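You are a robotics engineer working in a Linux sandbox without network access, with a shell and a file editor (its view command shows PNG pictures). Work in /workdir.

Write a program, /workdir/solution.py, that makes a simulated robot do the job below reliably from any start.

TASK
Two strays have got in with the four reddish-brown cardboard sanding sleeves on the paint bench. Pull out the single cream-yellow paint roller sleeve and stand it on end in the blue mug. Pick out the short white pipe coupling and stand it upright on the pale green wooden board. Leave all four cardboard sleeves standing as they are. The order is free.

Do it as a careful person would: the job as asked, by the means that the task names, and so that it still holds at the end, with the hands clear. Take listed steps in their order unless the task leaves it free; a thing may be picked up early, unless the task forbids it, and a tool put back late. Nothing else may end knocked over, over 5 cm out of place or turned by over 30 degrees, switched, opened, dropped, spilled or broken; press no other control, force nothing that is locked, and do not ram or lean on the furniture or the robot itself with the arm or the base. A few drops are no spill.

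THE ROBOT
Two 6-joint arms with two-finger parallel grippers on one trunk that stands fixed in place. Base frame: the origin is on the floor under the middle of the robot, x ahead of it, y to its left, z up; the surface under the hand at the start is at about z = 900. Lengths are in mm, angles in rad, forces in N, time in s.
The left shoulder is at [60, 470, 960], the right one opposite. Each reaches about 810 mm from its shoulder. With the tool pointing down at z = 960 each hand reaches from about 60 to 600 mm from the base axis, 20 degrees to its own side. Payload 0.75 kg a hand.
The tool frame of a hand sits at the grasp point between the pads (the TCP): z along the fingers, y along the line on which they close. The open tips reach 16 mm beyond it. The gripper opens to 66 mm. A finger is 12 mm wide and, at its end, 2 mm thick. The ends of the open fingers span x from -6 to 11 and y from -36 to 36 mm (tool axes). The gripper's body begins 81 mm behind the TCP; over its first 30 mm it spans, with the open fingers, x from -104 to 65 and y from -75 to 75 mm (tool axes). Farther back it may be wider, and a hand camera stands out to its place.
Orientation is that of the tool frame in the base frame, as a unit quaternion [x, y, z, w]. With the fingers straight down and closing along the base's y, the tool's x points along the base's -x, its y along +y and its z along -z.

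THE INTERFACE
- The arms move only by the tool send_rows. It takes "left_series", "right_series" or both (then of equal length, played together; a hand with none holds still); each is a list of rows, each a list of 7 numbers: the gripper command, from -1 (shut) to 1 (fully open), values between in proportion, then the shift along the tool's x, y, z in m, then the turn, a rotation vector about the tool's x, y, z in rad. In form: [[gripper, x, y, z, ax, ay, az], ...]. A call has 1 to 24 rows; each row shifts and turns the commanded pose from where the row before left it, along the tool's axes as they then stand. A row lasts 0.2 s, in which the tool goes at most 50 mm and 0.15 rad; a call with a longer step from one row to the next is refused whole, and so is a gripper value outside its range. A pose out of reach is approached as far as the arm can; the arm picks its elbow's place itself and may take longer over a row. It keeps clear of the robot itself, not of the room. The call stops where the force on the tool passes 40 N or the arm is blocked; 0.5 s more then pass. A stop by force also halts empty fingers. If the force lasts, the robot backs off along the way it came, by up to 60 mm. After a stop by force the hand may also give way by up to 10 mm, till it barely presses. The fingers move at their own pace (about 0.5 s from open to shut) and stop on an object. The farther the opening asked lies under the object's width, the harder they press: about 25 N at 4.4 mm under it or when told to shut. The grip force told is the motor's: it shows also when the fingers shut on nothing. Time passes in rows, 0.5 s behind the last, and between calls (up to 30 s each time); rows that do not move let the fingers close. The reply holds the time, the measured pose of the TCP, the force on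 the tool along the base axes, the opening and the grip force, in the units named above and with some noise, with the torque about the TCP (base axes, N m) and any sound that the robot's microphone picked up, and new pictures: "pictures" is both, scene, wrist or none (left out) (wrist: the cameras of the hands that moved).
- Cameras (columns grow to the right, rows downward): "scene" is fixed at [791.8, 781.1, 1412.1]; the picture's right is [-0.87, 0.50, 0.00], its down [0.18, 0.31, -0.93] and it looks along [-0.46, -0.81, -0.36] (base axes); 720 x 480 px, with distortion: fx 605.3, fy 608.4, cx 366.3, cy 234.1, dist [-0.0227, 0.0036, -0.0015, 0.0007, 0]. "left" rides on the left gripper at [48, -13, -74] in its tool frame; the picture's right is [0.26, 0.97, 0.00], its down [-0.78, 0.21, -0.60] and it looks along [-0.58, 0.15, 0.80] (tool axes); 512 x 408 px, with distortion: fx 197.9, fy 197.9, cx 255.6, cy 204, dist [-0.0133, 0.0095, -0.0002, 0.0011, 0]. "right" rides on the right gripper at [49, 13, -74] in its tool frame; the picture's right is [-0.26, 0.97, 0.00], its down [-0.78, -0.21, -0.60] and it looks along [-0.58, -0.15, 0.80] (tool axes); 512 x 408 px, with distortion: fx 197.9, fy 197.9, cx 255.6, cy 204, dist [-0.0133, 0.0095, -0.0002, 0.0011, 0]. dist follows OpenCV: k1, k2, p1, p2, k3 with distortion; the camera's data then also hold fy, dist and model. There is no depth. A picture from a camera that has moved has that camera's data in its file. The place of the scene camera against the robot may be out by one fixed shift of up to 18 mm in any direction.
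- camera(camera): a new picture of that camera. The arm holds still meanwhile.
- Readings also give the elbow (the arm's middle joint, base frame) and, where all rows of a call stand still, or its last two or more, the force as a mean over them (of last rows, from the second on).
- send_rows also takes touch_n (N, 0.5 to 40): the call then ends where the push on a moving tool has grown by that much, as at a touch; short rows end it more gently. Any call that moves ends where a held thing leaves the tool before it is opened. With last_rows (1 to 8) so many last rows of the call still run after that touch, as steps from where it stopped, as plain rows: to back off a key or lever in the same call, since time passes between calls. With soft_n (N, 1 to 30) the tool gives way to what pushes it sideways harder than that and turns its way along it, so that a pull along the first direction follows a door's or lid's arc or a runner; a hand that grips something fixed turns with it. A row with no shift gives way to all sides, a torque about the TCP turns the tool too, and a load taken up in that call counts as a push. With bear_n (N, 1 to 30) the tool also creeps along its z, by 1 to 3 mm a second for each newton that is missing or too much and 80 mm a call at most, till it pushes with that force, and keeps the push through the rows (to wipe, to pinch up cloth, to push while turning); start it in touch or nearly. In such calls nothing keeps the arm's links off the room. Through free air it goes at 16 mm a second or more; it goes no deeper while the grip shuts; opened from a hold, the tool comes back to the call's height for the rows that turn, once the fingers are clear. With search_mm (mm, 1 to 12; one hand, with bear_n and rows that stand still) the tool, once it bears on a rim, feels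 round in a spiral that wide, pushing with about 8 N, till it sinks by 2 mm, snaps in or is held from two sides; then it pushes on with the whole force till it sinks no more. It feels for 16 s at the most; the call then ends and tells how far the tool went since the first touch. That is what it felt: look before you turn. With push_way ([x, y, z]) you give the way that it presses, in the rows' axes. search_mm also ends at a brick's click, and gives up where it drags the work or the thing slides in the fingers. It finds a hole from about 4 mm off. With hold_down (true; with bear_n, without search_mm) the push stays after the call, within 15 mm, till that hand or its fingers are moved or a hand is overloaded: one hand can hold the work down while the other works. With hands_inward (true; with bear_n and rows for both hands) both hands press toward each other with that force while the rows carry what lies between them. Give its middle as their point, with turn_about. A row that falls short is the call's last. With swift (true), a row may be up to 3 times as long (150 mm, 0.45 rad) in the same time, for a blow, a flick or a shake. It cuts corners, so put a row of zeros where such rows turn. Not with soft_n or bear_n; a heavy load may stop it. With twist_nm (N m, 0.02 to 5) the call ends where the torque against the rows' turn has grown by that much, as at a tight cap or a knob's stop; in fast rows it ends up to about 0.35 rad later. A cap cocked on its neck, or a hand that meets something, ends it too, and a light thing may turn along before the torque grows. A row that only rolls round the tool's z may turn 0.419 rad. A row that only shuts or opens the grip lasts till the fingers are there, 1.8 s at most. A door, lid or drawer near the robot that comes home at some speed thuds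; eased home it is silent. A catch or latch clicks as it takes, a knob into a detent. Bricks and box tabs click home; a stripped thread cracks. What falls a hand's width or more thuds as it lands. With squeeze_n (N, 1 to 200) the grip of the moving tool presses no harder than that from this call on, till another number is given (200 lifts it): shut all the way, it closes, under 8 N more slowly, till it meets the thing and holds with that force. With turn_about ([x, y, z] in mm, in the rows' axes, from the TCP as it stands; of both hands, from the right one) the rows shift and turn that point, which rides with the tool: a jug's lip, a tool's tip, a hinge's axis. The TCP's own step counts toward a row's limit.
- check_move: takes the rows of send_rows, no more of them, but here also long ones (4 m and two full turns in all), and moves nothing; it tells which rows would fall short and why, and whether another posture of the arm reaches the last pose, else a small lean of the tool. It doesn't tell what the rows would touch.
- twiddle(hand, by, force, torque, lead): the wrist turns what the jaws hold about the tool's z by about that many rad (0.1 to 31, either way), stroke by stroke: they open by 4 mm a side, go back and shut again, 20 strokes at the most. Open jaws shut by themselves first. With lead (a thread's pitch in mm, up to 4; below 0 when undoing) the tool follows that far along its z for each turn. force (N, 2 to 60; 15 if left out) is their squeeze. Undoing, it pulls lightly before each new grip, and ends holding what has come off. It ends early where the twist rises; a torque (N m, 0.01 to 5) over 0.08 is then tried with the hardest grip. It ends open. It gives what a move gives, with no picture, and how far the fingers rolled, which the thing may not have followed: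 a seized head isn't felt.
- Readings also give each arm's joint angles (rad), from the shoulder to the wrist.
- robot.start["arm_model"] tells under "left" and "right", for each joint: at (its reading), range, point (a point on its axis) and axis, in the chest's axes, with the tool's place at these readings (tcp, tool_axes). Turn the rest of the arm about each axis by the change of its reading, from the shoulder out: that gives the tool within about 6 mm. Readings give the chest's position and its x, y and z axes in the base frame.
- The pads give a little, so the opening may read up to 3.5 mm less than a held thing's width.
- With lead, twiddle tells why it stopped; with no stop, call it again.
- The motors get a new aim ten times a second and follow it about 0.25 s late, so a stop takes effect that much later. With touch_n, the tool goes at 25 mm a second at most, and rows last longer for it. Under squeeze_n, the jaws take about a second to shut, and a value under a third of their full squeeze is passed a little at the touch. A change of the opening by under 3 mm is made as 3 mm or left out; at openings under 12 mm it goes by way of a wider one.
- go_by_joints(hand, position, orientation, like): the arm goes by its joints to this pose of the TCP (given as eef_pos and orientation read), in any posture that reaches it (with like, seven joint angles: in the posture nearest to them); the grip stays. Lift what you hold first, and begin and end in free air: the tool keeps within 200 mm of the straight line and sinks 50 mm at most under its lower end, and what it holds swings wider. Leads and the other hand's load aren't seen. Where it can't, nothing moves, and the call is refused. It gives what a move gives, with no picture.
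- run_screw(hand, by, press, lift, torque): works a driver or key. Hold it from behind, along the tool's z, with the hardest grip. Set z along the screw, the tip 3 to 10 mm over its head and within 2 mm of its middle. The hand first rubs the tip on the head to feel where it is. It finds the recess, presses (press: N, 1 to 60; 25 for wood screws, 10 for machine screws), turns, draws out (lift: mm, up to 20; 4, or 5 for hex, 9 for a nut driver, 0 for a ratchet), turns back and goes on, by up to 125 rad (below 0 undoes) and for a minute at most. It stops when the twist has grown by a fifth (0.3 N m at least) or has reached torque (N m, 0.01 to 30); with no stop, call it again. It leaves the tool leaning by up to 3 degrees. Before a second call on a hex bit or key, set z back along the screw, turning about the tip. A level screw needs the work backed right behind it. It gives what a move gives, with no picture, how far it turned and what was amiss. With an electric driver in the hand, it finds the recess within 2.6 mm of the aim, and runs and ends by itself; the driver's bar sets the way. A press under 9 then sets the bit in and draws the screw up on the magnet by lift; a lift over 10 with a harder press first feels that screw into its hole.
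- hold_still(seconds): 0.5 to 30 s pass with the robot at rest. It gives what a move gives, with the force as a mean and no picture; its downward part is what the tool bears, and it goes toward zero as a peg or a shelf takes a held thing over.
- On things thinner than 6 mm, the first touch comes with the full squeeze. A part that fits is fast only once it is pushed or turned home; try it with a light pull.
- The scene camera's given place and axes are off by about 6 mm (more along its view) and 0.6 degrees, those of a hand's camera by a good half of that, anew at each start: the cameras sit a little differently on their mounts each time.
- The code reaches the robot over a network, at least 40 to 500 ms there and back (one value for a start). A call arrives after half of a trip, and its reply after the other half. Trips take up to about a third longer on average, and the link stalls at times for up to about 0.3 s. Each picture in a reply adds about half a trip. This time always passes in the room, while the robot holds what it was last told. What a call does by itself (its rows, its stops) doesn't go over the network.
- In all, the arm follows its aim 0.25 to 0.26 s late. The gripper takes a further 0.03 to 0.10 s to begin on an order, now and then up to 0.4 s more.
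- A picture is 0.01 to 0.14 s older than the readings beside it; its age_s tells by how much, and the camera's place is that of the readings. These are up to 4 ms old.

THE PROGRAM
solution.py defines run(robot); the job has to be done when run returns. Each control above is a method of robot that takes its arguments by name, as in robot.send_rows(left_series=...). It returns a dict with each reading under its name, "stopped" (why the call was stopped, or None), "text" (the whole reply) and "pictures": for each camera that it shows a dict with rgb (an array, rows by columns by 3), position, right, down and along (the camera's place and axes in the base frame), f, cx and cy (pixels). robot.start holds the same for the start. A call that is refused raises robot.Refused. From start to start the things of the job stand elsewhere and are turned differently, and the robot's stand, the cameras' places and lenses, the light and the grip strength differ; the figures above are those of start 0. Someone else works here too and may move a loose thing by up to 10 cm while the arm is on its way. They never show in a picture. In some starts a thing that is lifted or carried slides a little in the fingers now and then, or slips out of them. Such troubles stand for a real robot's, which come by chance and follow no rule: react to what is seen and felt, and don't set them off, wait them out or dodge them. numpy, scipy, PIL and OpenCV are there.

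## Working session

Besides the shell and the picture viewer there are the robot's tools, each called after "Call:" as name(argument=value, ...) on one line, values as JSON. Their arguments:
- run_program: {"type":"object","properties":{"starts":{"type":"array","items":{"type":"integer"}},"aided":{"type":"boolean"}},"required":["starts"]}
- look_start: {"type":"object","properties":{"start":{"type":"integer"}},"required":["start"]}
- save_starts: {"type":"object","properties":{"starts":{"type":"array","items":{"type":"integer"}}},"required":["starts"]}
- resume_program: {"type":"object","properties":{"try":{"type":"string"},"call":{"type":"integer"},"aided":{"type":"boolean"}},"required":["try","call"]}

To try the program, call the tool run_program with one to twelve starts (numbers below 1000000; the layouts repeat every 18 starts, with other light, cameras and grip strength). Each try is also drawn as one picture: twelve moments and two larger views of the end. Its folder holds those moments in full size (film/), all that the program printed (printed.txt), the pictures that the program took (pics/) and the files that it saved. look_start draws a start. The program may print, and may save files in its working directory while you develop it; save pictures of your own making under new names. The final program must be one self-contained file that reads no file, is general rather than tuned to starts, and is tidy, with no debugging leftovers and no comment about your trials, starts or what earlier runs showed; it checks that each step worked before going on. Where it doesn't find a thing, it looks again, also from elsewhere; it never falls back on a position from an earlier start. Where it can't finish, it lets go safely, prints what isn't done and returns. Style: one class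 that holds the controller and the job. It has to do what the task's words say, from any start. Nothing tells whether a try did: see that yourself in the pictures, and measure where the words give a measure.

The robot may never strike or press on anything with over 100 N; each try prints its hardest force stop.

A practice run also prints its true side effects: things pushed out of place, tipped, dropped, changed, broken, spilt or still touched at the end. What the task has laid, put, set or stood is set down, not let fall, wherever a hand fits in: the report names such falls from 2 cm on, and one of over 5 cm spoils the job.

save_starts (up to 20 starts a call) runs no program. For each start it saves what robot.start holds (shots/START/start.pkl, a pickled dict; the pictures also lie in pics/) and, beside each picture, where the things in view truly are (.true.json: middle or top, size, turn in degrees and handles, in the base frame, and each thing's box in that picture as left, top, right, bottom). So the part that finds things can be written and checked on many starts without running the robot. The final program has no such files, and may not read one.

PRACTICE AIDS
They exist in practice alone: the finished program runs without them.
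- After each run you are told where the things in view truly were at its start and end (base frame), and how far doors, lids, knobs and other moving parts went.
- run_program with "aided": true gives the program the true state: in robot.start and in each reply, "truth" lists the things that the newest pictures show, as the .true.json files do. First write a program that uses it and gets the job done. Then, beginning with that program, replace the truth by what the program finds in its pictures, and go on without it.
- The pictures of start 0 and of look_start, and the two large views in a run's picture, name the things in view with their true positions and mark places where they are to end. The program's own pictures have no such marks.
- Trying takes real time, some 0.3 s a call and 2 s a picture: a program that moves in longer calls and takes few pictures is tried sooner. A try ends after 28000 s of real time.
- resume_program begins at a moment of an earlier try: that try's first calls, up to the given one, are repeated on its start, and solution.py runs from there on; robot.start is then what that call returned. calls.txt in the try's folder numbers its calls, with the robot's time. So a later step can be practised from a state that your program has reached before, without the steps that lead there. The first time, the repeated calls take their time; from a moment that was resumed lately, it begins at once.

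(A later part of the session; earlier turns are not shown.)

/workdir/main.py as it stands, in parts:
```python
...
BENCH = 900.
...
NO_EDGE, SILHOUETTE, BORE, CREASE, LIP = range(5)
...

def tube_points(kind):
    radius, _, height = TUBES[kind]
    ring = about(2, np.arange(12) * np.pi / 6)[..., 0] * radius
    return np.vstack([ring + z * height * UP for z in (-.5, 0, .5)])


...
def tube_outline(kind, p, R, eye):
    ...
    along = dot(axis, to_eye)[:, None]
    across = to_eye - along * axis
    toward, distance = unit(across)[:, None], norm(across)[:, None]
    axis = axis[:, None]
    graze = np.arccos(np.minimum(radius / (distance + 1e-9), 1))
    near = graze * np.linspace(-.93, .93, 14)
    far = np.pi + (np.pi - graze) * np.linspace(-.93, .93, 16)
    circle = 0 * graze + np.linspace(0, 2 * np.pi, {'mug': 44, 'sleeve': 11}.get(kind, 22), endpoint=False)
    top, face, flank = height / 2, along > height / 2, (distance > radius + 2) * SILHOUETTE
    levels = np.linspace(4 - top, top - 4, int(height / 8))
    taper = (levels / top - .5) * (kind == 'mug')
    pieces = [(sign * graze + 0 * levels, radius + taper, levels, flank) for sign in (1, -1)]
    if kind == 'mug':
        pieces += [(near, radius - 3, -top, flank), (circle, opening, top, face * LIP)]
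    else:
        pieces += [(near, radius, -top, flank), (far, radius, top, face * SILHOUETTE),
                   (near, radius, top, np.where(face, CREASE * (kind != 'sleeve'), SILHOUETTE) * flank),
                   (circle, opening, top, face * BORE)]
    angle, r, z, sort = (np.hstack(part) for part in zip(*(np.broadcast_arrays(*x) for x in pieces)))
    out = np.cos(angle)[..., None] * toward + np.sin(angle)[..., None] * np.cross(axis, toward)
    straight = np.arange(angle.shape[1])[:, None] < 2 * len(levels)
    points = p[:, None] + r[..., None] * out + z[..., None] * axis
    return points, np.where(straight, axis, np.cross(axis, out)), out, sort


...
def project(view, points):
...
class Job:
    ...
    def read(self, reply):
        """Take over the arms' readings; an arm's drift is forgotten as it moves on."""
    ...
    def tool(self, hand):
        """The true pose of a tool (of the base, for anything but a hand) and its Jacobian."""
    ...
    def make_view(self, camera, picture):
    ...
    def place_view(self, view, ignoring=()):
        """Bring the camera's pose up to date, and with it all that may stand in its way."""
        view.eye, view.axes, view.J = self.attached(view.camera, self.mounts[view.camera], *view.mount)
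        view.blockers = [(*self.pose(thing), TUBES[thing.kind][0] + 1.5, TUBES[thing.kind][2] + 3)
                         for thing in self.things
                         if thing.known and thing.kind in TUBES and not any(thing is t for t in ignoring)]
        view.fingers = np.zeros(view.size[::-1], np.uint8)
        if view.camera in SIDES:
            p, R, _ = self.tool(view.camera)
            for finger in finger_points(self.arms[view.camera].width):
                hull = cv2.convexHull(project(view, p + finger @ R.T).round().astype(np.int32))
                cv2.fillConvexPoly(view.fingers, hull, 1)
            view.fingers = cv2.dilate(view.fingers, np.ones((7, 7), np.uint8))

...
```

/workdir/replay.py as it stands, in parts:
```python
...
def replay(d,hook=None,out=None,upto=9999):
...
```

```bash
cd /workdir && sed -n 760,1080p main.py; cat devtail.py; cat res.py; cat build.sh
```

```text
        """Take a hand out of the way, with its camera turned to the work."""
        side = SIDES[hand]
        if not self.arms[hand].parked:
            self.travel(hand, np.array([270., 410. * side, 1170.]), leaning(-.7 * side, .1))
            self.arms[hand].parked = True

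    def take_turn(self, hand):
        self.park(next(other for other in SIDES if other != hand))

    def set_fingers(self, hand, opening):
        self.arms[hand].opening = min(opening, OPEN)
        self.send(hand, [self.arms[hand].aim])

    def lose(self, hand):
        """Note that the load has left the fingers, and may have rolled or toppled."""
        arm = self.arms[hand]
        load, arm.load, arm.opening = arm.load, None, OPEN
        self.put(load, np.r_[self.pose(load)[0][:2], BENCH + TUBES[load.kind][2] / 2], np.eye(3))
        load.may_lie = True

    # ------------------------------------------------------------------ planning

    def best_hold(self, hand, grip, centres, frames, ways, ignoring):
        """The cost, place, orientation and index of the best tool pose that holds a tube at one of its poses.

        The tube may spin about its axis. The pose has to be reachable and clear also when shifted by each
        of the ways, given as mm upward and mm back along the fingers.
        """
        spins = about(2, np.arange(24) * np.pi / 12) @ grip[1].T
        R = (np.array(frames)[:, None] @ spins).reshape(-1, 3, 3)
        p = np.repeat(centres, 24, 0) - R @ grip[0]
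        shifted = [p + up * UP - back * R[..., 2] for up, back in ways]
        cost = np.max([strain(self.joints(hand, place, R)) for place in shifted], 0)
        cost += 10 * R[:, 2, 1] ** 2 + np.where(R[:, 2, 2] > .1, np.inf, 0) + .25 * (np.arange(len(p)) >= 24)
        fine = np.flatnonzero(np.isfinite(cost))
        shape = hand_points(OPEN) @ R[fine].swapaxes(1, 2)
        gap = np.min([self.clearance(place[fine, None] + shape, ignoring) for place in shifted], 0)
        cost[fine] += np.where(gap < 3, np.inf, (np.maximum(22 - gap, 0) / 8) ** 2)
        best = cost.argmin()
        return SimpleNamespace(cost=cost[best], p=p[best], R=R[best], index=best // 24)

    def seats(self, load, base):
        """Points on which a load may be stood: on its base or, without one, free ones on the bench."""
        if base is None:
            places = np.mgrid[340:620:30, -240:241:30, BENCH:BENCH + 1].reshape(3, -1).T
            board = self.floor(np.repeat(places[:, :2], 4, 0) + np.tile([[45, 45], [45, -45], [-45, 45], [-45, -45]], (len(places), 1)))
            free = (self.clearance(places[:, None] + 80 * UP, [load]) > 60) & np.all(board.reshape(-1, 4) == BENCH, 1)
            places = places[free]
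            return places[np.argsort(norm(places - [430, 0, BENCH]))[:6]]
        p, R = self.pose(base)
        if base.kind == 'mug':
            return np.array([[*p[:2], BENCH + MUG_FLOOR]])
        offsets = np.array([[0, 0, 0], [55, 25, 0], [55, -25, 0], [-55, 25, 0], [-55, -25, 0]])
        return p + BOARD_HALF[2] * UP + offsets @ R.T

    def hover(self, base):
        """How far over its seat a load waits before it is lowered."""
        return TUBES['mug'][2] - MUG_FLOOR + 16 if base and base.kind == 'mug' else 24

    def best_stand(self, hand, load, grip, base):
        """The best tool pose for standing a load, held in this grip, on its base."""
        centres = self.seats(load, base) + TUBES[load.kind][2] / 2 * UP
        ignoring = [load, base] if base and base.kind == 'mug' else [load]
        return self.best_hold(hand, grip, centres, [np.eye(3)] * len(centres),
                              [(0, 0), (self.hover(base), 0)], ignoring)

    def plan(self, load, keep=None):
        """Choose the hand and grip for taking a load to its base, or else to a free place nearer by."""
        p, R = self.pose(load)
        frames = [R] if R[2, 2] > .9 else [R, R @ about(0, np.pi)]
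        for base in (self.named[GOES_TO[load.kind]], None):
            plans = []
            for hand in SIDES:
                for lean in np.radians(np.arange(0, 81, 6) if R[2, 2] > .9 else np.arange(-48, 91, 8)):
                    axes = leaning(0, lean).T
                    grip = PINCH - (TUBES[load.kind][2] / 2 - GRIP_DEPTH[load.kind]) * axes[:, 2], axes
                    take = self.best_hold(hand, grip, [p] * len(frames), frames,
                                          [(0, 0), (0, 40), (0, 90), (15, 0)], [load])
                    if np.isfinite(take.cost):
                        take.cost += self.best_stand(hand, load, grip, base).cost + ((lean - .45) / .5) ** 2
                        take.cost -= hand == keep
                        take.hand, take.base, take.offset = hand, base, take.p - p
                        plans.append(take)
            best = min(plans, key=lambda plan: plan.cost, default=None)
            if best and np.isfinite(best.cost):
                return best
        raise RuntimeError(f'the {load.kind} is out of reach or hemmed in')

    # ------------------------------------------------------------------ the job

    def search(self, thing):
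        """Look for a thing from one place after another, first around where it was last seen."""
        spots = [self.pose(thing)[0]] * 2 if thing.known else []
        thing.may_lie |= thing.known and thing.kind in GOES_TO
        spots += [np.array([x, y, BENCH]) for x, y in ((480, -150), (480, 200), (400, -380), (400, 400), (680, 0))]
        for count, spot in enumerate(spots):
            hand = 'left' if (spot[1] > 0) != (count == 1) else 'right'
            way = unit((spot - SHOULDER[hand] * [1, .4, 1]) * [1, 1, 0])
            R = leaning(np.arctan2(way[1], way[0]), .15)
            self.take_turn(hand)
            self.travel(hand, self.within_reach(hand, np.r_[(spot - 130 * way)[:2], BENCH + 230], R), R)
            if count == 2:
                thing.known = False
            if self.look(hand, thing, scene=True):
                return
        raise RuntimeError(f'the {thing.kind} is nowhere to be seen')

    def pick(self, load):
        """Take hold of a load, looking at it again and again on the way; return the hand and the base."""
        hand = None
        for _ in range(5):
            plan, planned = self.plan(load, hand), self.pose(load)[0]
            hand = plan.hand
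            self.take_turn(hand)
            self.travel(hand, self.within_reach(hand, plan.p - 115 * plan.R[:, 2], plan.R), plan.R)
            if not self.look(hand, load, scene=True):
                self.search(load)
            elif norm(self.pose(load)[0] - planned) < 12 and self.close_in(load, plan):
                break
        else:
            raise RuntimeError(f'the fingers could not be brought round the {load.kind}')
        p, R = self.pose(load)
        self.arms[hand].load, self.arms[hand].taken_at = load, self.tool(hand)[:2]
        self.put(load, p, R @ about(0, np.pi * plan.index), hand)
        self.set_fingers(hand, 0)
        return hand, plan.base

    def close_in(self, load, plan):
        """Bring the open fingers round a load in steps; back off if it is no longer seen in its place."""
        hand, R = plan.hand, plan.R
        for back, within in ((62, 3), (32, 1.5), (0, 1.5)):
            before = self.pose(load)[0]
            self.glide(hand, before + plan.offset - back * R[:, 2], R, within)
            if not self.look(hand, load) or norm(self.pose(load)[0] - before) > 7:
                self.glide(hand, self.tool(hand)[0] - (70 - back) * R[:, 2], R, 6)
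                return False
        p = self.pose(load)[0] + plan.offset
        if norm(p - self.tool(hand)[0]) > 2:
            self.glide(hand, p, R)
        return True

    def tool_for(self, hand, foot):
        """The tool pose near the present one that holds the load upright with its lower end at foot."""
        load = self.arms[hand].load
        centre, axes = self.grip(load)
        R = self.tool(hand)[1]
        axis = R @ axes[:, 2]
        R = rot(unit(np.cross(axis, UP)) * np.arccos(min(axis[2], 1))) @ R
        return foot + TUBES[load.kind][2] / 2 * UP - R @ centre, R

    def stand(self, hand, base):
        """Carry the load over its base, or over a free place, and lower it there."""
        load = self.arms[hand].load
        wanted = [load, base] if base else [load]
        for _ in range(5):
            stand = self.best_stand(hand, load, self.grip(load), base)
            if not np.isfinite(stand.cost):
                raise RuntimeError(f'the {load.kind} cannot be stood there in this grip')
            self.travel(hand, stand.p + self.hover(base) * UP, stand.R)
            if self.lower(hand, base, stand.index, wanted):
                return
            if base and base.seen < self.looks:
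                before = self.pose(base)[0]
                self.look_past_load(hand, base)
                wanted = [load] if norm(self.pose(base)[0] - before) < 8 else [load, base]
        raise RuntimeError(f'the {load.kind} could not be brought over its place')

    def look_past_load(self, hand, base):
        p, R, _ = self.tool(hand)
        for side in (1, -1):
            aside = p + 15 * UP + 80 * side * R[:, 1] - 60 * np.cross(R[:, 1], UP)
            self.travel(hand, self.within_reach(hand, aside, R), R)
            if self.look(hand, base, scene=True):
                return
        raise RuntimeError(f'the {base.kind} is not to be seen')

    def lower(self, hand, base, index, wanted):
        """Lower the load to its seat in steps, looking before each; give up if the seat has moved."""
        load, hover = self.arms[hand].load, self.hover(base)
        into_mug = base is self.named['mug']
        seat = self.seats(load, base)[index]
        for height in (hover, hover - 36, 20) if into_mug else (hover, 8):
            seen = self.look(hand, *wanted, scene=height == hover)
            now = self.seats(load, base)[index] if base else seat
            if norm(now - seat) > 8 or not (seen or height < hover - 36):
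                return False
            seat = now
            self.glide(hand, *self.tool_for(hand, seat + height * UP))
        p, R = self.tool_for(hand, seat - 1.5 * UP)
        if into_mug:    # the fingertips must keep room to open at the rim
            p[2] = max(p[2], BENCH + TUBES['mug'][2] - 3 - (finger_points(OPEN) @ R[2]).min())
        self.glide(hand, p, R, within=2 if into_mug else 5)
        return True

    def put_back(self, hand):
        """Set the load down where it was taken."""
        arm = self.arms[hand]
        (p, R), (centre, axes) = arm.taken_at, self.grip(arm.load)
        points = p + (centre + tube_points(arm.load.kind) @ axes.T) @ R.T
        p = p + (self.floor(points[:, :2]) - points[:, 2]).max() * UP
        self.travel(hand, p + 15 * UP, R)
        self.glide(hand, p, R, within=5)

    def release(self, hand):
        """Open the fingers a little round the standing load, draw the hand up and back, and look at it."""
        arm = self.arms[hand]
        load, gripped = arm.load, arm.width
        for _ in range(3):
            self.set_fingers(hand, gripped + 5)
            if arm.width > arm.opening - 1.5:
                break
            self.set_fingers(hand, 0)       # they met the mug, and would lift it
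            p, R, _ = self.tool(hand)
            self.glide(hand, p + 4 * UP, R, 2)
        else:
            self.set_fingers(hand, gripped + 5)
        p = self.pose(load)[0]
        self.put(load, np.r_[p[:2], self.floor(p[None, :2])[0] + TUBES[load.kind][2] / 2], np.eye(3), within=3)
        arm.load, load.may_lie = None, False
        if self.clearance(self.tool(hand)[0][None] + 20 * UP, [load]) > 32:
            self.set_fingers(hand, OPEN)
        self.withdraw(hand)
        if not self.look(hand, load, self.named[GOES_TO[load.kind]], scene=True) and load.seen < self.looks:
            self.search(load)

    def withdraw(self, hand):
        """Draw an empty hand up and back, and open it."""
        p, R, _ = self.tool(hand)
        self.glide(hand, self.within_reach(hand, p + 40 * UP - 5 * R[:, 2], R), R, 8)
        self.arms[hand].opening = OPEN
        self.glide(hand, self.within_reach(hand, p + 45 * UP - 80 * R[:, 2], R), R, 8)

    def in_place(self, load):
        """Whether a load stands upright where the task wants it."""
        base = self.named[GOES_TO[load.kind]]
        if load.hand or not (load.known and base.known):
            return False
        (p, R), (centre, axes) = self.pose(load), self.pose(base)
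        if base.kind == 'mug':
            return abs(R[2, 2]) > .97 and norm((p - centre)[:2]) < 14 and p[2] < centre[2] + 18
        return abs(R[2, 2]) > .99 and np.all(abs((p - centre) @ axes)[:2] < BOARD_HALF[:2] - 26)

    def transfer(self, load):
        for thing in (load, self.named[GOES_TO[load.kind]]):
            if not thing.known:
                self.search(thing)
        hand, base = self.pick(load)
        p, R, _ = self.tool(hand)
        self.glide(hand, self.within_reach(hand, p + 25 * UP, R), R, 8)
        self.look(hand, load)
        self.stand(hand, base)
        self.release(hand)

    def recover(self):
        """After a trouble: set down what is held, clear the hands and look at the bench."""
        for hand, arm in self.arms.items():
            if arm.load:
                try:
                    self.stand(hand, None)
                except RuntimeError:
                    if arm.load:
                        self.put_back(hand)
            if arm.load:
                self.release(hand)
            elif not arm.parked:
                self.set_fingers(hand, OPEN)
                self.look(hand, scene=True)
                if self.tool(hand)[0][2] < BENCH + 130:
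                    self.withdraw(hand)
                self.look(hand, *(t for t in self.things if t.may_lie), scene=True)
        for thing in self.things:
            if thing.may_lie and thing.seen < self.looks:
                self.search(thing)

    def check(self, loads):
        """With the hands out of the way, see once more where the loads are."""
        for hand in SIDES:
            self.park(hand)
        self.look('right', *loads, scene=True)
        for load in [load for load in loads if load.seen < self.looks]:
            self.search(load)

    def run(self):
        self.first_look()
        loads = [self.named[kind] for kind in GOES_TO]
        tries = dict.fromkeys(GOES_TO, 0)
        troubled, checked = False, False
        for _ in range(16):
            try:
                if troubled:
                    troubled = False
                    self.recover()
                left = [load for load in loads if not self.in_place(load) and tries[load.kind] < 6]
                if left:
                    load = min(left, key=lambda load: tries[load.kind] // 3)
                    tries[load.kind] += 1
                    checked = False
                    self.transfer(load)
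                elif not checked:
                    checked = True
                    self.check([load for load in loads if self.in_place(load)])
                else:
                    for hand in SIDES:
                        self.park(hand)
                    break
            except (RuntimeError, self.robot.Refused) as trouble:
                print(f'Trouble: {trouble}.')
                troubled = True
        for load in loads:
            if not self.in_place(load):
                print(f'Not done: the {load.kind} does not stand at the {GOES_TO[load.kind]}.')


def run(robot):
    Job(robot).run()


# ======================= dev only
import pickle, sys, traceback, time as _time
_NAMES={'small roller sleeve':'roller','mug':'mug','drain coupling':'coupling','sanding sleeve':'sleeve','old painted drawer front':'board'}
class _Rec:
    def __init__(s,r): s.r=r;s.start=r.start;s.Refused=r.Refused;s.log=[('start',{},r.start)];s.T={};s.t=0;s.note(r.start)
    def note(s,o):
        s.t=o.get('time_s',s.t)
        for t in o.get('truth',[]):
            if t['name'] in _NAMES and t['name']!='sanding sleeve' and 'centre' in t: s.T[_NAMES[t['name']]]=t
    def __getattr__(s,n):
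        def f(**k):
            o=getattr(s.r,n)(**k);s.log.append((n,k,o));s.note(o);return o
        return f
def instrument(job,rec,out):
    np.set_printoptions(suppress=True,linewidth=200,precision=1);fits=[]
    def w(*a): print('#%d %.0fs'%(len(rec.log)-1,rec.t),*a,file=out,flush=True)
    def wrap(n,pre=None,post=None):
        f=getattr(job,n)
        def g(*a,**k):
            if pre: pre(*a,**k)
            r=f(*a,**k)
            if post: post(r,*a,**k)
            return r
        setattr(job,n,g)
    wrap('match',post=lambda f,v,t,*a:fits.append((v.camera,t.kind,f,sys._getframe(2).f_code.co_name)))
    def dig(r,pics):
        o=[]
        for k in('mug','roller','board','coupling'):
            t=job.named[k]
            if not t.known: o.append(k[:2]+' --');continue
            p,R=job.pose(t);e=''
            if k in rec.T:
                c=np.array(rec.T[k]['centre'],float)
                if k=='mug': a=np.radians(rec.T[k].get('yaw',0));c[:2]-=19*np.array([np.cos(a),np.sin(a)])
                e=' e%.0f,%.0f,%.0f'%tuple(c-p)
            o.append('%s%s%.0f,%.0f,%.0f%s%s'%(k[:2],' ' if t.seen==job.looks else '?',*p,' t%.1f'%np.degrees(np.arccos(min(1,abs(R[2,2])))) if abs(R[2,2])<.9999 else '',e))
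            if t.hand:
                c,A=job.grip(t);d=(c-PINCH)@A;o.append('grip depth %.1f off %.1f y %.1f lean %.1f roll %.1f'%(TUBES[k][2]/2+d[2],np.cross([0,1,0],A[:,2])@(c-PINCH),(c-A[:,2]*d[2])[1],np.degrees(np.arctan2(-A[0,2],-A[2,2])),np.degrees(A[1,2])))
        w('LOOK',' | '.join(o),'| sl',sum(t.kind=='sleeve' and t.known for t in job.things))
        w('     ',' '.join('%s:%s%s%.0f/%.0f/%s'%(c[0],k[:2],'*' if n=='find' else '',99*f.quality,99*f.share,'%.0f'%f.surprise if hasattr(f,'surprise') else '-') for c,k,f,n in fits if k!='sleeve' or n=='find' and f.quality>.7));fits.clear()
    wrap('digest',post=dig)
    n0=[0]
    def gl(r,h,p,R,within=1.5):
        a,B,_=job.tool(h);w('  glide',h[0],p,'err',a-p,'%.1fdeg'%np.degrees(norm(rotvec(R@B.T))),'n',len(rec.log)-n0[0],'F',rec.log[-1][2].get(h+'_contact_force'),'w',job.arms[h].width)
    wrap('glide',pre=lambda *a,**k:n0.__setitem__(0,len(rec.log)),post=gl)
    wrap('travel',pre=lambda h,p,R:w('travel',h,p))
    wrap('plan',post=lambda r,*a:w('PLAN',a[0].kind,r.hand,'cost %.1f'%r.cost,'tilt %.0f az %.0f'%(np.degrees(np.arccos(-r.R[2,2])),np.degrees(np.arctan2(-r.R[0,1],r.R[1,1]))),r.base and r.base.kind,job.joints(r.hand,r.p,r.R)*57.3))
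    wrap('set_fingers',post=lambda r,h,o:w('FINGERS',o,job.arms[h].width,rec.log[-1][2].get(h+'_finger_force')))
    for n in('search','pick','stand','release','lose','recover'):
        if hasattr(job,n): wrap(n,pre=lambda *a,n=n,**k:w(n.upper(),*[getattr(x,'kind',x) for x in a]))
def run(robot):
    rec=_Rec(robot);out=open('dev.txt','w');job=Job(rec);instrument(job,rec,out)
    try: job.run()
    except Exception: traceback.print_exc(file=out);print('EXC',traceback.format_exc()[-300:])
    out.close()
    for n,k,o in rec.log:
        for c in o.get('pictures',{}).values(): c['rgb']=cv2.imencode('.png',c['rgb'])[1]
    pickle.dump(rec.log,open('log.pkl','wb'))
"""compact view of a dev log: res.py run [from to]"""
import sys,re
d=sys.argv[1];a,b=(map(int,sys.argv[2:4]) if len(sys.argv)>3 else (0,9999))
for l in open(f'runs/{d}/dev.txt'):
    m=re.match(r'#(\d+)',l)
    if m and not a<=int(m[1])<=b: continue
    print(re.sub(r' +',' ',l.rstrip())[:260])
#!/bin/bash
cd /workdir; if [ "$1" = clean ]; then cp main.py solution.py; else cat main.py devtail.py > solution.py; fi; python3 -c "import solution"
```

```bash
cd /workdir && ls runs | tail -12; python3 res.py 008_start1 | grep -v glide | cut -c1-220
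```

```text
006_start21
006_start7
007_start0
007_start14
007_start2
007_start5
008_start0
008_start1
008_start2
008_start3
008_start4
008_start5
#0 0s LOOK mu 507,-307,948 e9,10,-1 | ro 575,-174,950 e9,10,-0 | bo 469,197,909 e7,7,0 | co 554,-49,922 e8,9,-0 | sl 4
#0 0s s:mu*98/98/7 s:ro*58/57/- s:ro*84/84/1 s:bo*99/99/1 s:co*92/92/0 s:sl*93/93/3 s:sl*94/94/2 s:sl*97/97/3 s:sl*99/72/1
#0 0s LOOK mu?507,-307,948 e9,10,-1 | ro?575,-174,950 e9,10,-0 | bo?469,197,909 e7,7,0 | co?554,-49,922 e8,9,-0 | sl 4
#0 0s l:fi99/99/1 l:bo0/0/- l:bo*0/0/- l:bo*0/0/- l:bo*0/0/-
#0 0s LOOK mu?507,-307,948 e9,10,-1 | ro?575,-174,950 e9,10,-0 | bo?469,197,909 e7,7,0 | co?554,-49,922 e8,9,-0 | sl 4
#0 0s r:fi96/74/3
#0 0s PICK roller
#0 0s PLAN roller right cost 0.0 tilt 30 az 30 mug [29.8 39.2 55.7 0.1 55.1 -0.2]
#0 0s travel left [ 270. 410. 1170.]
#3 6s travel right [ 523.9 -204.1 1097.9]
#7 17s LOOK mu 518,-294,948 e-2,-2,-1 | ro 586,-163,950 e-2,-1,-0 | bo 478,207,909 e-2,-3,0 | co 564,-39,923 e-2,-1,-1 | sl 4
#7 17s r:fi99/97/3 r:mu99/30/3 r:ro95/95/4 r:bo99/28/1 r:co91/91/0 s:mu98/98/3 s:ro93/82/0 s:bo99/99/1 s:co91/91/0
#7 17s PLAN roller right cost -0.9 tilt 30 az 30 mug [30.8 43.2 49.4 -1.7 58.2 -4.4]
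#7 17s travel right [ 534.2 -193. 1097.9]
#10 22s LOOK mu 518,-294,948 e-3,-2,-1 | ro 586,-163,950 e-2,-1,-0 | bo 478,207,909 e-2,-3,0 | co 564,-39,923 e-2,-1,-1 | sl 4
#10 22s r:fi99/99/2 r:mu99/19/- r:ro92/92/1 r:bo91/19/- r:co91/91/0 s:mu98/97/3 s:ro93/82/0 s:bo99/99/0 s:co94/94/0
#12 26s LOOK mu?518,-295,948 e-3,-2,-1 | ro 586,-163,950 e-2,-1,-0 | bo?478,207,909 e-2,-3,0 | co 564,-39,923 e-2,-1,-1 | sl 4
#12 26s r:fi99/99/0 r:ro97/97/1 r:co90/90/0
#17 33s LOOK mu?519,-295,948 e-3,-2,-1 | ro?586,-163,950 e66,-60,-0 | bo?478,207,909 e-2,-3,0 | co 564,-39,923 e-2,-1,-1 | sl 4
#17 33s r:fi99/99/2 r:ro0/0/- r:co89/73/1 r:ro*94/37/- r:ro*93/33/- r:ro*99/12/-
#18 33s LOOK mu 519,-295,948 e-3,-2,-1 | ro 655,-224,950 e-3,1,0 | bo 478,208,909 e-2,-4,0 | co 564,-39,922 e-2,-1,-0 | sl 4
#18 33s s:mu74/74/2 s:ro0/0/- s:bo99/99/0 s:co94/94/0 s:ro*91/91/2
#19 36s PLAN roller right cost -0.6 tilt 36 az 15 mug [24.7 47.8 43.7 -8.2 53.9 6.7]
#19 36s travel right [ 586.7 -241.8 1091.1]
#23 42s LOOK mu 519,-294,948 e-3,-2,-1 | ro 654,-223,950 e-2,0,-0 | bo 477,208,909 e-1,-4,0 | co 564,-38,922 e-2,-2,-0 | sl 4
#23 42s r:fi99/87/1 r:ro98/98/2 s:mu98/98/2 s:ro91/91/2 s:bo99/99/0 s:co92/92/0
#26 47s LOOK mu?518,-294,948 e-3,-3,-1 | ro 654,-223,950 e-2,0,-0 | bo?477,208,909 e-1,-4,0 | co?564,-38,922 e-2,-2,-0 | sl 4
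#26 47s r:fi99/93/0 r:ro98/98/2
#28 50s LOOK mu?518,-294,948 e-3,-3,-1 | ro 653,-223,950 e-1,0,-0 | bo?477,208,909 e-1,-4,0 | co?564,-38,922 e-2,-2,-0 | sl 4
#28 50s r:fi99/97/1 r:ro99/92/1
#30 53s LOOK mu?518,-294,948 e-3,-3,-1 | ro 653,-223,950 e-1,0,-0 | bo?477,208,909 e-1,-4,0 | co?564,-38,922 e-2,-2,-0 | sl 4
#30 53s r:fi99/82/1 r:ro99/89/1
#31 55s FINGERS 0 56.8 20.7
#33 57s LOOK mu?519,-294,948 e-3,-3,-1 | ro 654,-224,972 e-2,-0,-1 | grip depth 11.2 off 0.1 y -0.2 lean 35.6 roll -0.5 | bo?477,208,909 e-1,-4,0 | co?564,-38,922 e-2,-2,-0 | sl 4
#33 57s r:ro97/87/0
#33 57s STAND right mug
#33 57s travel right [ 515.7 -294.7 1108.8]
#39 68s LOOK mu 519,-295,948 e-3,-2,-1 | ro 517,-295,1060 e-1,-0,-0 | grip depth 11.1 off -0.2 y 0.1 lean 35.7 roll -0.6 | bo 477,208,909 e-1,-4,0 | co 564,-38,922 e-2,-2,-0 | sl 4
#39 68s r:ro97/87/0 r:co83/61/1 s:mu86/74/3 s:ro72/72/1 s:bo99/99/0 s:co94/94/0
#41 70s LOOK mu?519,-295,948 e-3,-2,-1 | ro 519,-294,1062 e-1,-1,-1 | grip depth 11.1 off -0.4 y 0.1 lean 35.8 roll -0.5 | bo?477,208,909 e-1,-4,0 | co 564,-38,922 e-2,-2,-0 | sl 4
#41 70s r:ro92/82/0 r:co82/57/0
#42 70s LOOK mu 519,-295,948 e-3,-2,-1 | ro 519,-294,1062 e-1,-1,-0 | grip depth 11.1 off -0.3 y 0.1 lean 35.9 roll -0.5 | bo 477,208,909 e-1,-4,0 | co 564,-38,922 e-2,-2,-0 | sl 4
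#42 70s s:mu88/78/3 s:ro73/73/1 s:bo99/99/0 s:co95/95/0
#45 75s LOOK mu 519,-295,948 e-3,-2,-1 | ro 520,-294,1024 e-1,-1,-0 | grip depth 11.3 off -0.1 y 0.1 lean 35.8 roll -0.5 | bo?477,208,909 e-1,-4,0 | co 564,-39,922 e-2,-1,-0 | sl 4
#45 75s r:mu94/24/1 r:ro95/74/0 r:co79/46/0
#50 82s RELEASE right
#51 84s FINGERS 61.8 61.6 0.0
#52 90s FINGERS 66.0 62.0 0.1
#55 95s LOOK mu 519,-296,948 e-4,-2,-1 | ro 517,-295,957 e-2,-1,-0 | bo 477,207,909 e-1,-3,0 | co 564,-39,922 e-2,-1,-0 | sl 4
#55 95s r:fi99/97/1 r:mu85/52/2 r:ro97/56/0 r:co92/92/2 s:mu84/71/1 s:ro94/56/1 s:bo99/99/0 s:co94/94/1
#55 95s PICK coupling
#55 95s PLAN coupling left cost 2.0 tilt 48 az -45 board [-45.4 60.4 37.7 0.6 33.9 -0.7]
#55 95s travel right [ 270. -410. 1170.]
#58 102s travel left [ 500.1 24.7 1012.1]
#61 111s LOOK mu 518,-295,948 e-4,-2,-1 | ro 517,-295,957 e-2,-1,-0 | bo 475,208,909 e1,-4,0 | co 563,-39,922 e-1,-1,-0 | sl 4
#61 111s l:fi97/93/2 l:mu99/25/1 l:co98/98/1 s:mu54/45/- s:ro92/55/0 s:bo99/99/0 s:co92/92/0
#64 116s LOOK mu 518,-295,948 e-3,-2,-1 | ro?517,-295,957 e-2,-1,-0 | bo?475,208,909 e1,-4,0 | co 563,-39,922 e-1,-1,-0 | sl 4
#64 116s l:fi97/93/1 l:mu93/44/1 l:co95/95/0
#66 120s LOOK mu 518,-296,948 e-3,-2,-1 | ro?517,-295,957 e-2,-1,-0 | bo?475,208,909 e1,-4,0 | co 563,-39,922 e-1,-1,-0 | sl 4
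#66 120s l:fi97/97/1 l:mu99/36/1 l:co99/99/0
#68 123s LOOK mu?518,-296,948 e-3,-2,-1 | ro?517,-295,957 e-2,-1,-0 | bo?475,208,909 e1,-4,0 | co?563,-39,922 e-1,-1,-0 | sl 4
#68 123s l:fi99/89/1 l:co55/51/- l:co*39/35/- l:co*59/44/- l:co*43/30/-
#69 123s LOOK mu?518,-296,948 e-3,-2,-1 | ro 517,-295,957 e-2,-1,-0 | bo 475,208,909 e1,-4,0 | co?563,-39,922 e-1,-1,-0 | sl 4
#69 123s s:mu34/28/- s:ro81/48/1 s:bo99/99/0 s:co28/27/- s:mu*36/30/- s:co*28/27/-
#70 123s LOOK mu 518,-296,948 e-4,-2,-1 | ro 517,-296,957 e-2,-0,-0 | bo 475,208,909 e1,-4,0 | co?563,-39,922 e-1,-1,-0 | sl 4
#70 123s r:fi99/97/1 r:mu68/56/13 r:ro97/58/1 r:co62/61/- r:co*63/63/-
#71 127s PLAN coupling left cost 0.9 tilt 48 az -45 board [-45.5 59.7 39.1 0.1 32.5 -2.1]
#71 127s travel left [ 499.3 25. 1012.1]
#75 133s LOOK mu 518,-296,948 e-4,-2,-1 | ro 517,-296,957 t0.8 e-2,-0,-0 | bo 475,208,909 e1,-4,0 | co 563,-39,922 e-1,-1,-0 | sl 4
#75 133s l:fi91/91/1 l:mu99/30/0 l:co99/99/0 s:mu47/38/- s:ro99/59/0 s:bo99/99/0 s:co92/92/1
#78 138s LOOK mu 518,-296,948 e-4,-2,-1 | ro?517,-296,957 t0.8 e-2,-0,-0 | bo?475,208,909 e1,-4,0 | co 563,-39,922 e-1,-1,-0 | sl 4
#78 138s l:fi97/97/1 l:mu94/50/1 l:co98/98/0
#82 144s LOOK mu?518,-296,948 e-4,-2,-1 | ro?517,-296,957 t0.8 e-2,-0,-0 | bo?475,208,909 e1,-4,0 | co 563,-39,922 e-1,-1,-0 | sl 4
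#82 144s l:fi99/99/1 l:co99/99/0 l:mu*0/0/-
#85 148s LOOK mu?518,-296,948 e-4,-2,-1 | ro?517,-296,957 t0.8 e-2,-0,-0 | bo?475,208,909 e1,-4,0 | co 563,-39,922 e-1,-1,-0 | sl 4
#85 148s l:fi99/95/0 l:co80/78/0
#86 150s FINGERS 0 53.6 20.0
#88 153s LOOK mu?518,-296,948 e-4,-2,-1 | ro?517,-296,957 t0.8 e-2,-0,-0 | bo?475,208,909 e1,-4,0 | co 564,-38,939 t1.6 e-1,-1,0 | grip depth 17.5 off -0.7 y 0.1 lean 49.0 roll 0.2 | sl 4
#88 153s l:co80/77/1 l:mu*0/0/-
#88 153s STAND left board
#88 153s travel left [489.6 152.1 977.6]
#92 161s LOOK mu 518,-296,948 e-4,-2,-1 | ro 517,-296,957 t0.9 e-2,-0,-0 | bo 475,208,909 e1,-4,0 | co 493,152,967 e-1,-1,1 | grip depth 17.3 off -0.5 y 0.2 lean 49.6 roll 0.4 | sl 4
#92 161s l:bo99/25/1 l:co84/79/0 s:mu69/57/1 s:ro95/57/0 s:bo99/88/0 s:co56/56/-
#95 165s LOOK mu?518,-296,948 e-4,-2,-1 | ro?517,-296,957 t0.9 e-2,-0,-0 | bo 475,207,909 e1,-3,0 | co 494,150,965 e-1,-2,0 | grip depth 17.1 off -0.3 y 0.3 lean 49.7 roll 0.4 | sl 4
#95 165s l:bo99/27/0 l:co81/77/0
#99 170s RELEASE left
#100 172s FINGERS 58.6 58.4 0.0
#101 173s FINGERS 66.0 66.0 0.0
#104 179s LOOK mu 518,-296,948 e-4,-1,-1 | ro 517,-296,957 t0.9 e-2,0,-0 | bo 475,207,909 e1,-3,0 | co 492,149,941 e0,-2,-1 | sl 4
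#104 179s l:fi86/82/1 l:mu96/42/1 l:bo99/32/1 l:co98/98/1 s:mu84/69/1 s:ro95/57/0 s:bo99/88/0 s:co94/94/1
#104 179s travel left [ 270. 410. 1170.]
#108 188s LOOK mu 518,-296,948 e-4,-1,-1 | ro 518,-296,957 t0.9 e-3,0,-0 | bo 475,207,909 e1,-3,0 | co 492,149,941 e0,-2,-1 | sl 4
#108 188s r:fi99/95/1 r:mu58/48/- r:ro99/59/1 s:mu84/71/1 s:ro94/56/0 s:bo99/88/0 s:co95/95/1
```

```bash
cd /workdir && cat replay.py; python3 replay.py 008_start1:coupling:66:70; python3 res.py 008_start1 64 70
```

```text
"""replay a recorded run through the current main.py's perception, feeding recorded replies regardless of the rows"""
from t1 import *
import solution as D
class Done(Exception): pass
def load(d):
    L=pickle.load(open(f'runs/{d}/log.pkl','rb'))
    for n,k,o in L:
        for c in o.get('pictures',{}).values(): c['rgb']=cv2.imdecode(c['rgb'],1)
    return L
def events(d):
    ev={}
    for l in open(f'runs/{d}/dev.txt'):
        w=l.split()
        if l[0]=='#' and len(w)>2 and w[2] in('RELEASE','LOSE','PICK','FINGERS'): ev.setdefault(int(w[0][1:]),[]).append(w[2:])
    return ev
def replay(d,hook=None,out=None,upto=9999):
    L=load(d);ev=events(d);rec=D._Rec(NS(start=L[0][2],Refused=Exception));job=M.Job(rec);job.rec=rec
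    if out: D.instrument(job,rec,out)
    if hook: hook(job)
    job.first_look();kind='roller'
    for i,(n,k,o) in enumerate(L[:upto+1]):
        if i:
            rec.log.append((n,k,o));rec.note(o)
            if n=='send_rows':
                hand='left' if 'left_series' in k else 'right';job.read(o);arm=job.arms[hand];g=k[hand+'_series'][-1][0]
                if g==-1 and not arm.load and arm.width>40:
                    t=job.named[kind];p,R=job.pose(t)
                    if R[:,2]@job.tool(hand)[1][:,2]>0.1:R=R@M.about(0,np.pi)
                    arm.load=t;job.put(t,p,R,hand)
                if o['pictures']:
                    job.looks+=1
                    if arm.load: job.loosen(arm.load,.5)
            if o.get('pictures'): job.digest(o['pictures'])
        for e in ev.get(i,[]):
            if e[0]=='PICK':kind=e[1]
            if e[0]=='LOSE' and job.arms[e[1]].load:job.lose(e[1])
            if e[0]=='RELEASE':
                arm=job.arms[e[1]];t,arm.load=arm.load,None;p=job.pose(t)[0];job.put(t,np.r_[p[:2],job.floor(p[None,:2])[0]+M.TUBES[t.kind][2]/2],np.eye(3),within=3)
    return job
if __name__=='__main__':
    # replay.py run kind from to [camera]
    o=[]
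    for a in sys.argv[1:]:
        d,kind,a,b,*cam=a.split(':')
        def hook(job):
            m=job.match
            def match(view,thing,p,R,sp):
                f=m(view,thing,p,R,sp);i=len(job.rec.log)-1
                if thing.kind==kind and i>=int(a) and (not cam or cam[0]==view.camera):
                    im=draw(job,view,kind,f,job.rec.log[-1][2]['pictures'][view.camera]['rgb'],thing.hand,size=380);cv2.putText(im,'#%d'%i,(3,30),0,.5,(0,255,255));o.append(im)
                return f
            job.match=match
        replay(d,hook,upto=int(b))
    sheet(o[:8],2)
#64 116s LOOK mu 518,-295,948 e-3,-2,-1 | ro?517,-295,957 e-2,-1,-0 | bo?475,208,909 e1,-4,0 | co 563,-39,922 e-1,-1,-0 | sl 4
#64 116s l:fi97/93/1 l:mu93/44/1 l:co95/95/0
#65 118s glide l [542.9 -18.5 956.5] err [-0.3 0.5 0.1] 0.2deg n 1 F [-17.1, 19.2, -1.8] w 66.0
#66 120s LOOK mu 518,-296,948 e-3,-2,-1 | ro?517,-295,957 e-2,-1,-0 | bo?475,208,909 e1,-4,0 | co 563,-39,922 e-1,-1,-0 | sl 4
#66 120s l:fi97/97/1 l:mu99/36/1 l:co99/99/0
#67 122s glide l [559.8 -35.3 935.1] err [ 0.2 -0.4 -1.3] 0.2deg n 1 F [-20.6, 21.9, -1.1] w 66.0
#68 123s LOOK mu?518,-296,948 e-3,-2,-1 | ro?517,-295,957 e-2,-1,-0 | bo?475,208,909 e1,-4,0 | co?563,-39,922 e-1,-1,-0 | sl 4
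#68 123s l:fi99/89/1 l:co55/51/- l:co*39/35/- l:co*59/44/- l:co*43/30/-
#69 123s LOOK mu?518,-296,948 e-3,-2,-1 | ro 517,-295,957 e-2,-1,-0 | bo 475,208,909 e1,-4,0 | co?563,-39,922 e-1,-1,-0 | sl 4
#69 123s s:mu34/28/- s:ro81/48/1 s:bo99/99/0 s:co28/27/- s:mu*36/30/- s:co*28/27/-
#70 123s LOOK mu 518,-296,948 e-4,-2,-1 | ro 517,-296,957 e-2,-0,-0 | bo 475,208,909 e1,-4,0 | co?563,-39,922 e-1,-1,-0 | sl 4
#70 123s r:fi99/97/1 r:mu68/56/13 r:ro97/58/1 r:co62/61/- r:co*63/63/-
```

View /workdir/pics/a.png

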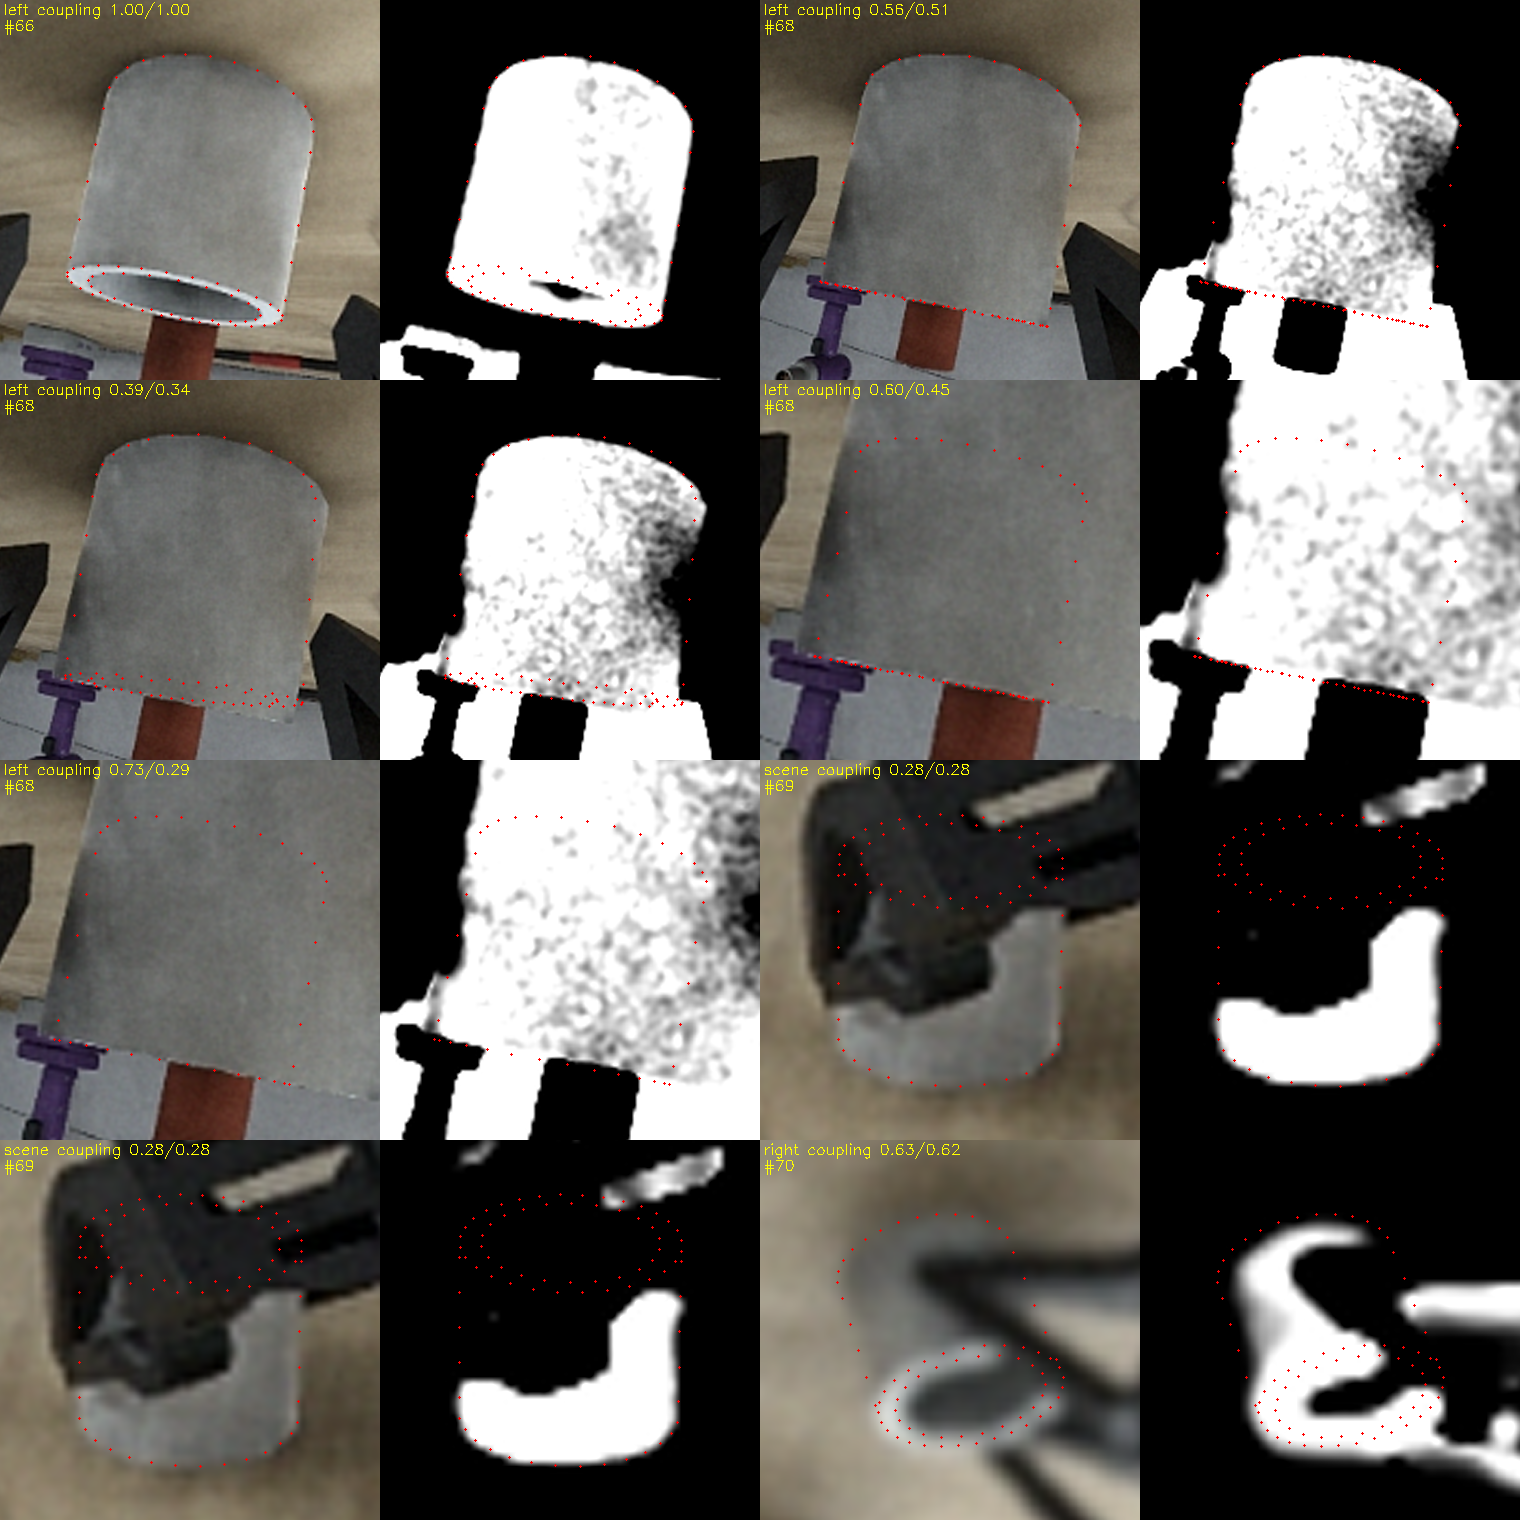

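```bash
cd /workdir && cp main.py main_008.py && python3 - <<'E'
s=open('main.py').read()
def rep(a,b,n=1):
    global s
    assert s.count(a)==n,(a,s.count(a))
    s=s.replace(a,b)
rep('''    top, face, flank = height / 2, along > height / 2, (distance > radius + 2) * SILHOUETTE
''','''    top, flank = height / 2, (distance > radius + 2) * SILHOUETTE
    over, face = along > top, along > top + .08 * distance
''')
rep('''(far, radius, top, face * SILHOUETTE),
                   (near, radius, top, np.where(face, CREASE * (kind != 'sleeve'), SILHOUETTE) * flank),''',
'''(far, radius, top, over * SILHOUETTE),
                   (near, radius, top, np.where(over, face * CREASE * (kind != 'sleeve'), SILHOUETTE) * flank),''')
rep('''def tube_points(kind):''','''def hand_cylinders(p, R, width):
    """Rough solids for the fingers and the body of a hand: centre, axes, radius and height of each."""
    parts = [(0, side * (width / 2 + y), z, radius, height) for side in (1, -1)
             for y, z, radius, height in ((3, 6, 8, 22), (10, -20, 16, 30), (20, -58, 26, 46))]
    parts.append((0, 0, -125, 72, 88))
    return [(p + R @ part[:3], R, *part[3:]) for part in parts]


def tube_points(kind):''')
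rep('''        view.fingers = np.zeros(view.size[::-1], np.uint8)
''','''        for hand, arm in self.arms.items():
            if hand != view.camera and arm.p[2] < BENCH + 220:
                view.blockers += hand_cylinders(*self.tool(hand)[:2], arm.width)
        view.fingers = np.zeros(view.size[::-1], np.uint8)
''')
rep('''.25 * (np.arange(len(p)) >= 24)''','''.7 * (np.arange(len(p)) >= 24)''')
open('main.py','w').write(s)
E
./build.sh dev; cat > rp.py <<'E'
"""replay runs and print the fits: rp.py run from to"""
from replay import *
import io
d=sys.argv[1];a,b=map(int,sys.argv[2:4]);out=io.StringIO();replay(d,out=out,upto=b)
import re
for l in out.getvalue().splitlines():
    if int(l.split()[0][1:])>=a: print(re.sub(' +',' ',l)[:240])
E
python3 rp.py 008_start1 60 108 | grep -v LOOK
```

```text
#61 111s l:fi97/93/2 l:mu99/25/1 l:co98/98/1 s:mu72/20/- s:ro95/26/1 s:bo99/99/0 s:co92/92/0
#64 116s l:fi97/93/1 l:mu93/44/1 l:co95/95/0
#66 120s l:fi97/97/1 l:mu99/36/1 l:co99/99/0
#68 123s l:fi99/89/1 l:co79/67/0
#69 123s s:mu0/0/- s:ro83/45/1 s:bo99/99/0 s:co99/17/-
#70 123s r:fi99/97/1 r:mu64/53/13 r:ro97/58/1 r:co77/56/2
#75 133s l:fi91/91/1 l:mu99/30/0 l:co99/99/0 s:mu69/17/- s:ro99/24/1 s:bo99/99/0 s:co92/92/1
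#78 138s l:fi97/97/1 l:mu94/50/1 l:co98/98/0
#82 144s l:fi99/99/1 l:co99/99/0 l:mu*0/0/-
#85 148s l:fi99/95/0 l:co89/87/1
#88 153s l:co91/82/1 l:mu*0/0/-
#92 161s l:bo99/25/1 l:co91/82/0 s:mu67/51/1 s:ro94/56/0 s:bo99/80/0 s:co92/36/1
#95 165s l:bo99/27/0 l:co91/82/0
#104 179s l:fi86/82/1 l:mu96/42/1 l:bo99/32/0 l:co98/98/0 s:mu84/69/1 s:ro94/56/0 s:bo99/88/0 s:co94/94/1
#108 188s r:fi99/95/1 r:mu57/47/- r:ro99/59/1 s:mu84/71/1 s:ro94/56/0 s:bo99/88/0 s:co95/95/1
```

```bash
cd /workdir && cat > sh.py <<'E'
"""sh.py run:call:camera ... -> pics/a.png with blockers mask"""
from replay import *
ims=[]
for a in sys.argv[1:]:
    d,i,cam=a.split(':');i=int(i)
    job=replay(d,upto=i);pic=job.rec.log[-1][2]['pictures'][cam]
    v=job.make_view(cam,pic);im=pic['rgb'].copy()
    for b in v.blockers:
        p,R,r,h=b
        for z in(-h/2,h/2):
            ang=np.linspace(0,6.283,40);pts=p+np.c_[r*np.cos(ang),r*np.sin(ang),z+0*ang]@R.T
            if ((pts-v.eye)@v.axes[:,2]).min()>10: cv2.polylines(im,[M.project(v,pts).round().astype(np.int32)],True,(255,255,0),1)
    ims.append(cv2.resize(im,(720,int(720*im.shape[0]/im.shape[1])))[:574]);ims[-1]=np.pad(ims[-1],((0,574-len(ims[-1])),(0,0),(0,0)))
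while len(ims)%2: ims.append(ims[0]*0)
cv2.imwrite('pics/a.png',np.vstack([np.hstack(ims[k:k+2]) for k in range(0,len(ims),2)])[...,::-1])
E
python3 sh.py 008_start1:61:scene 008_start1:69:scene 008_start1:70:right 008_start1:108:right
```

```text
(no output)
```

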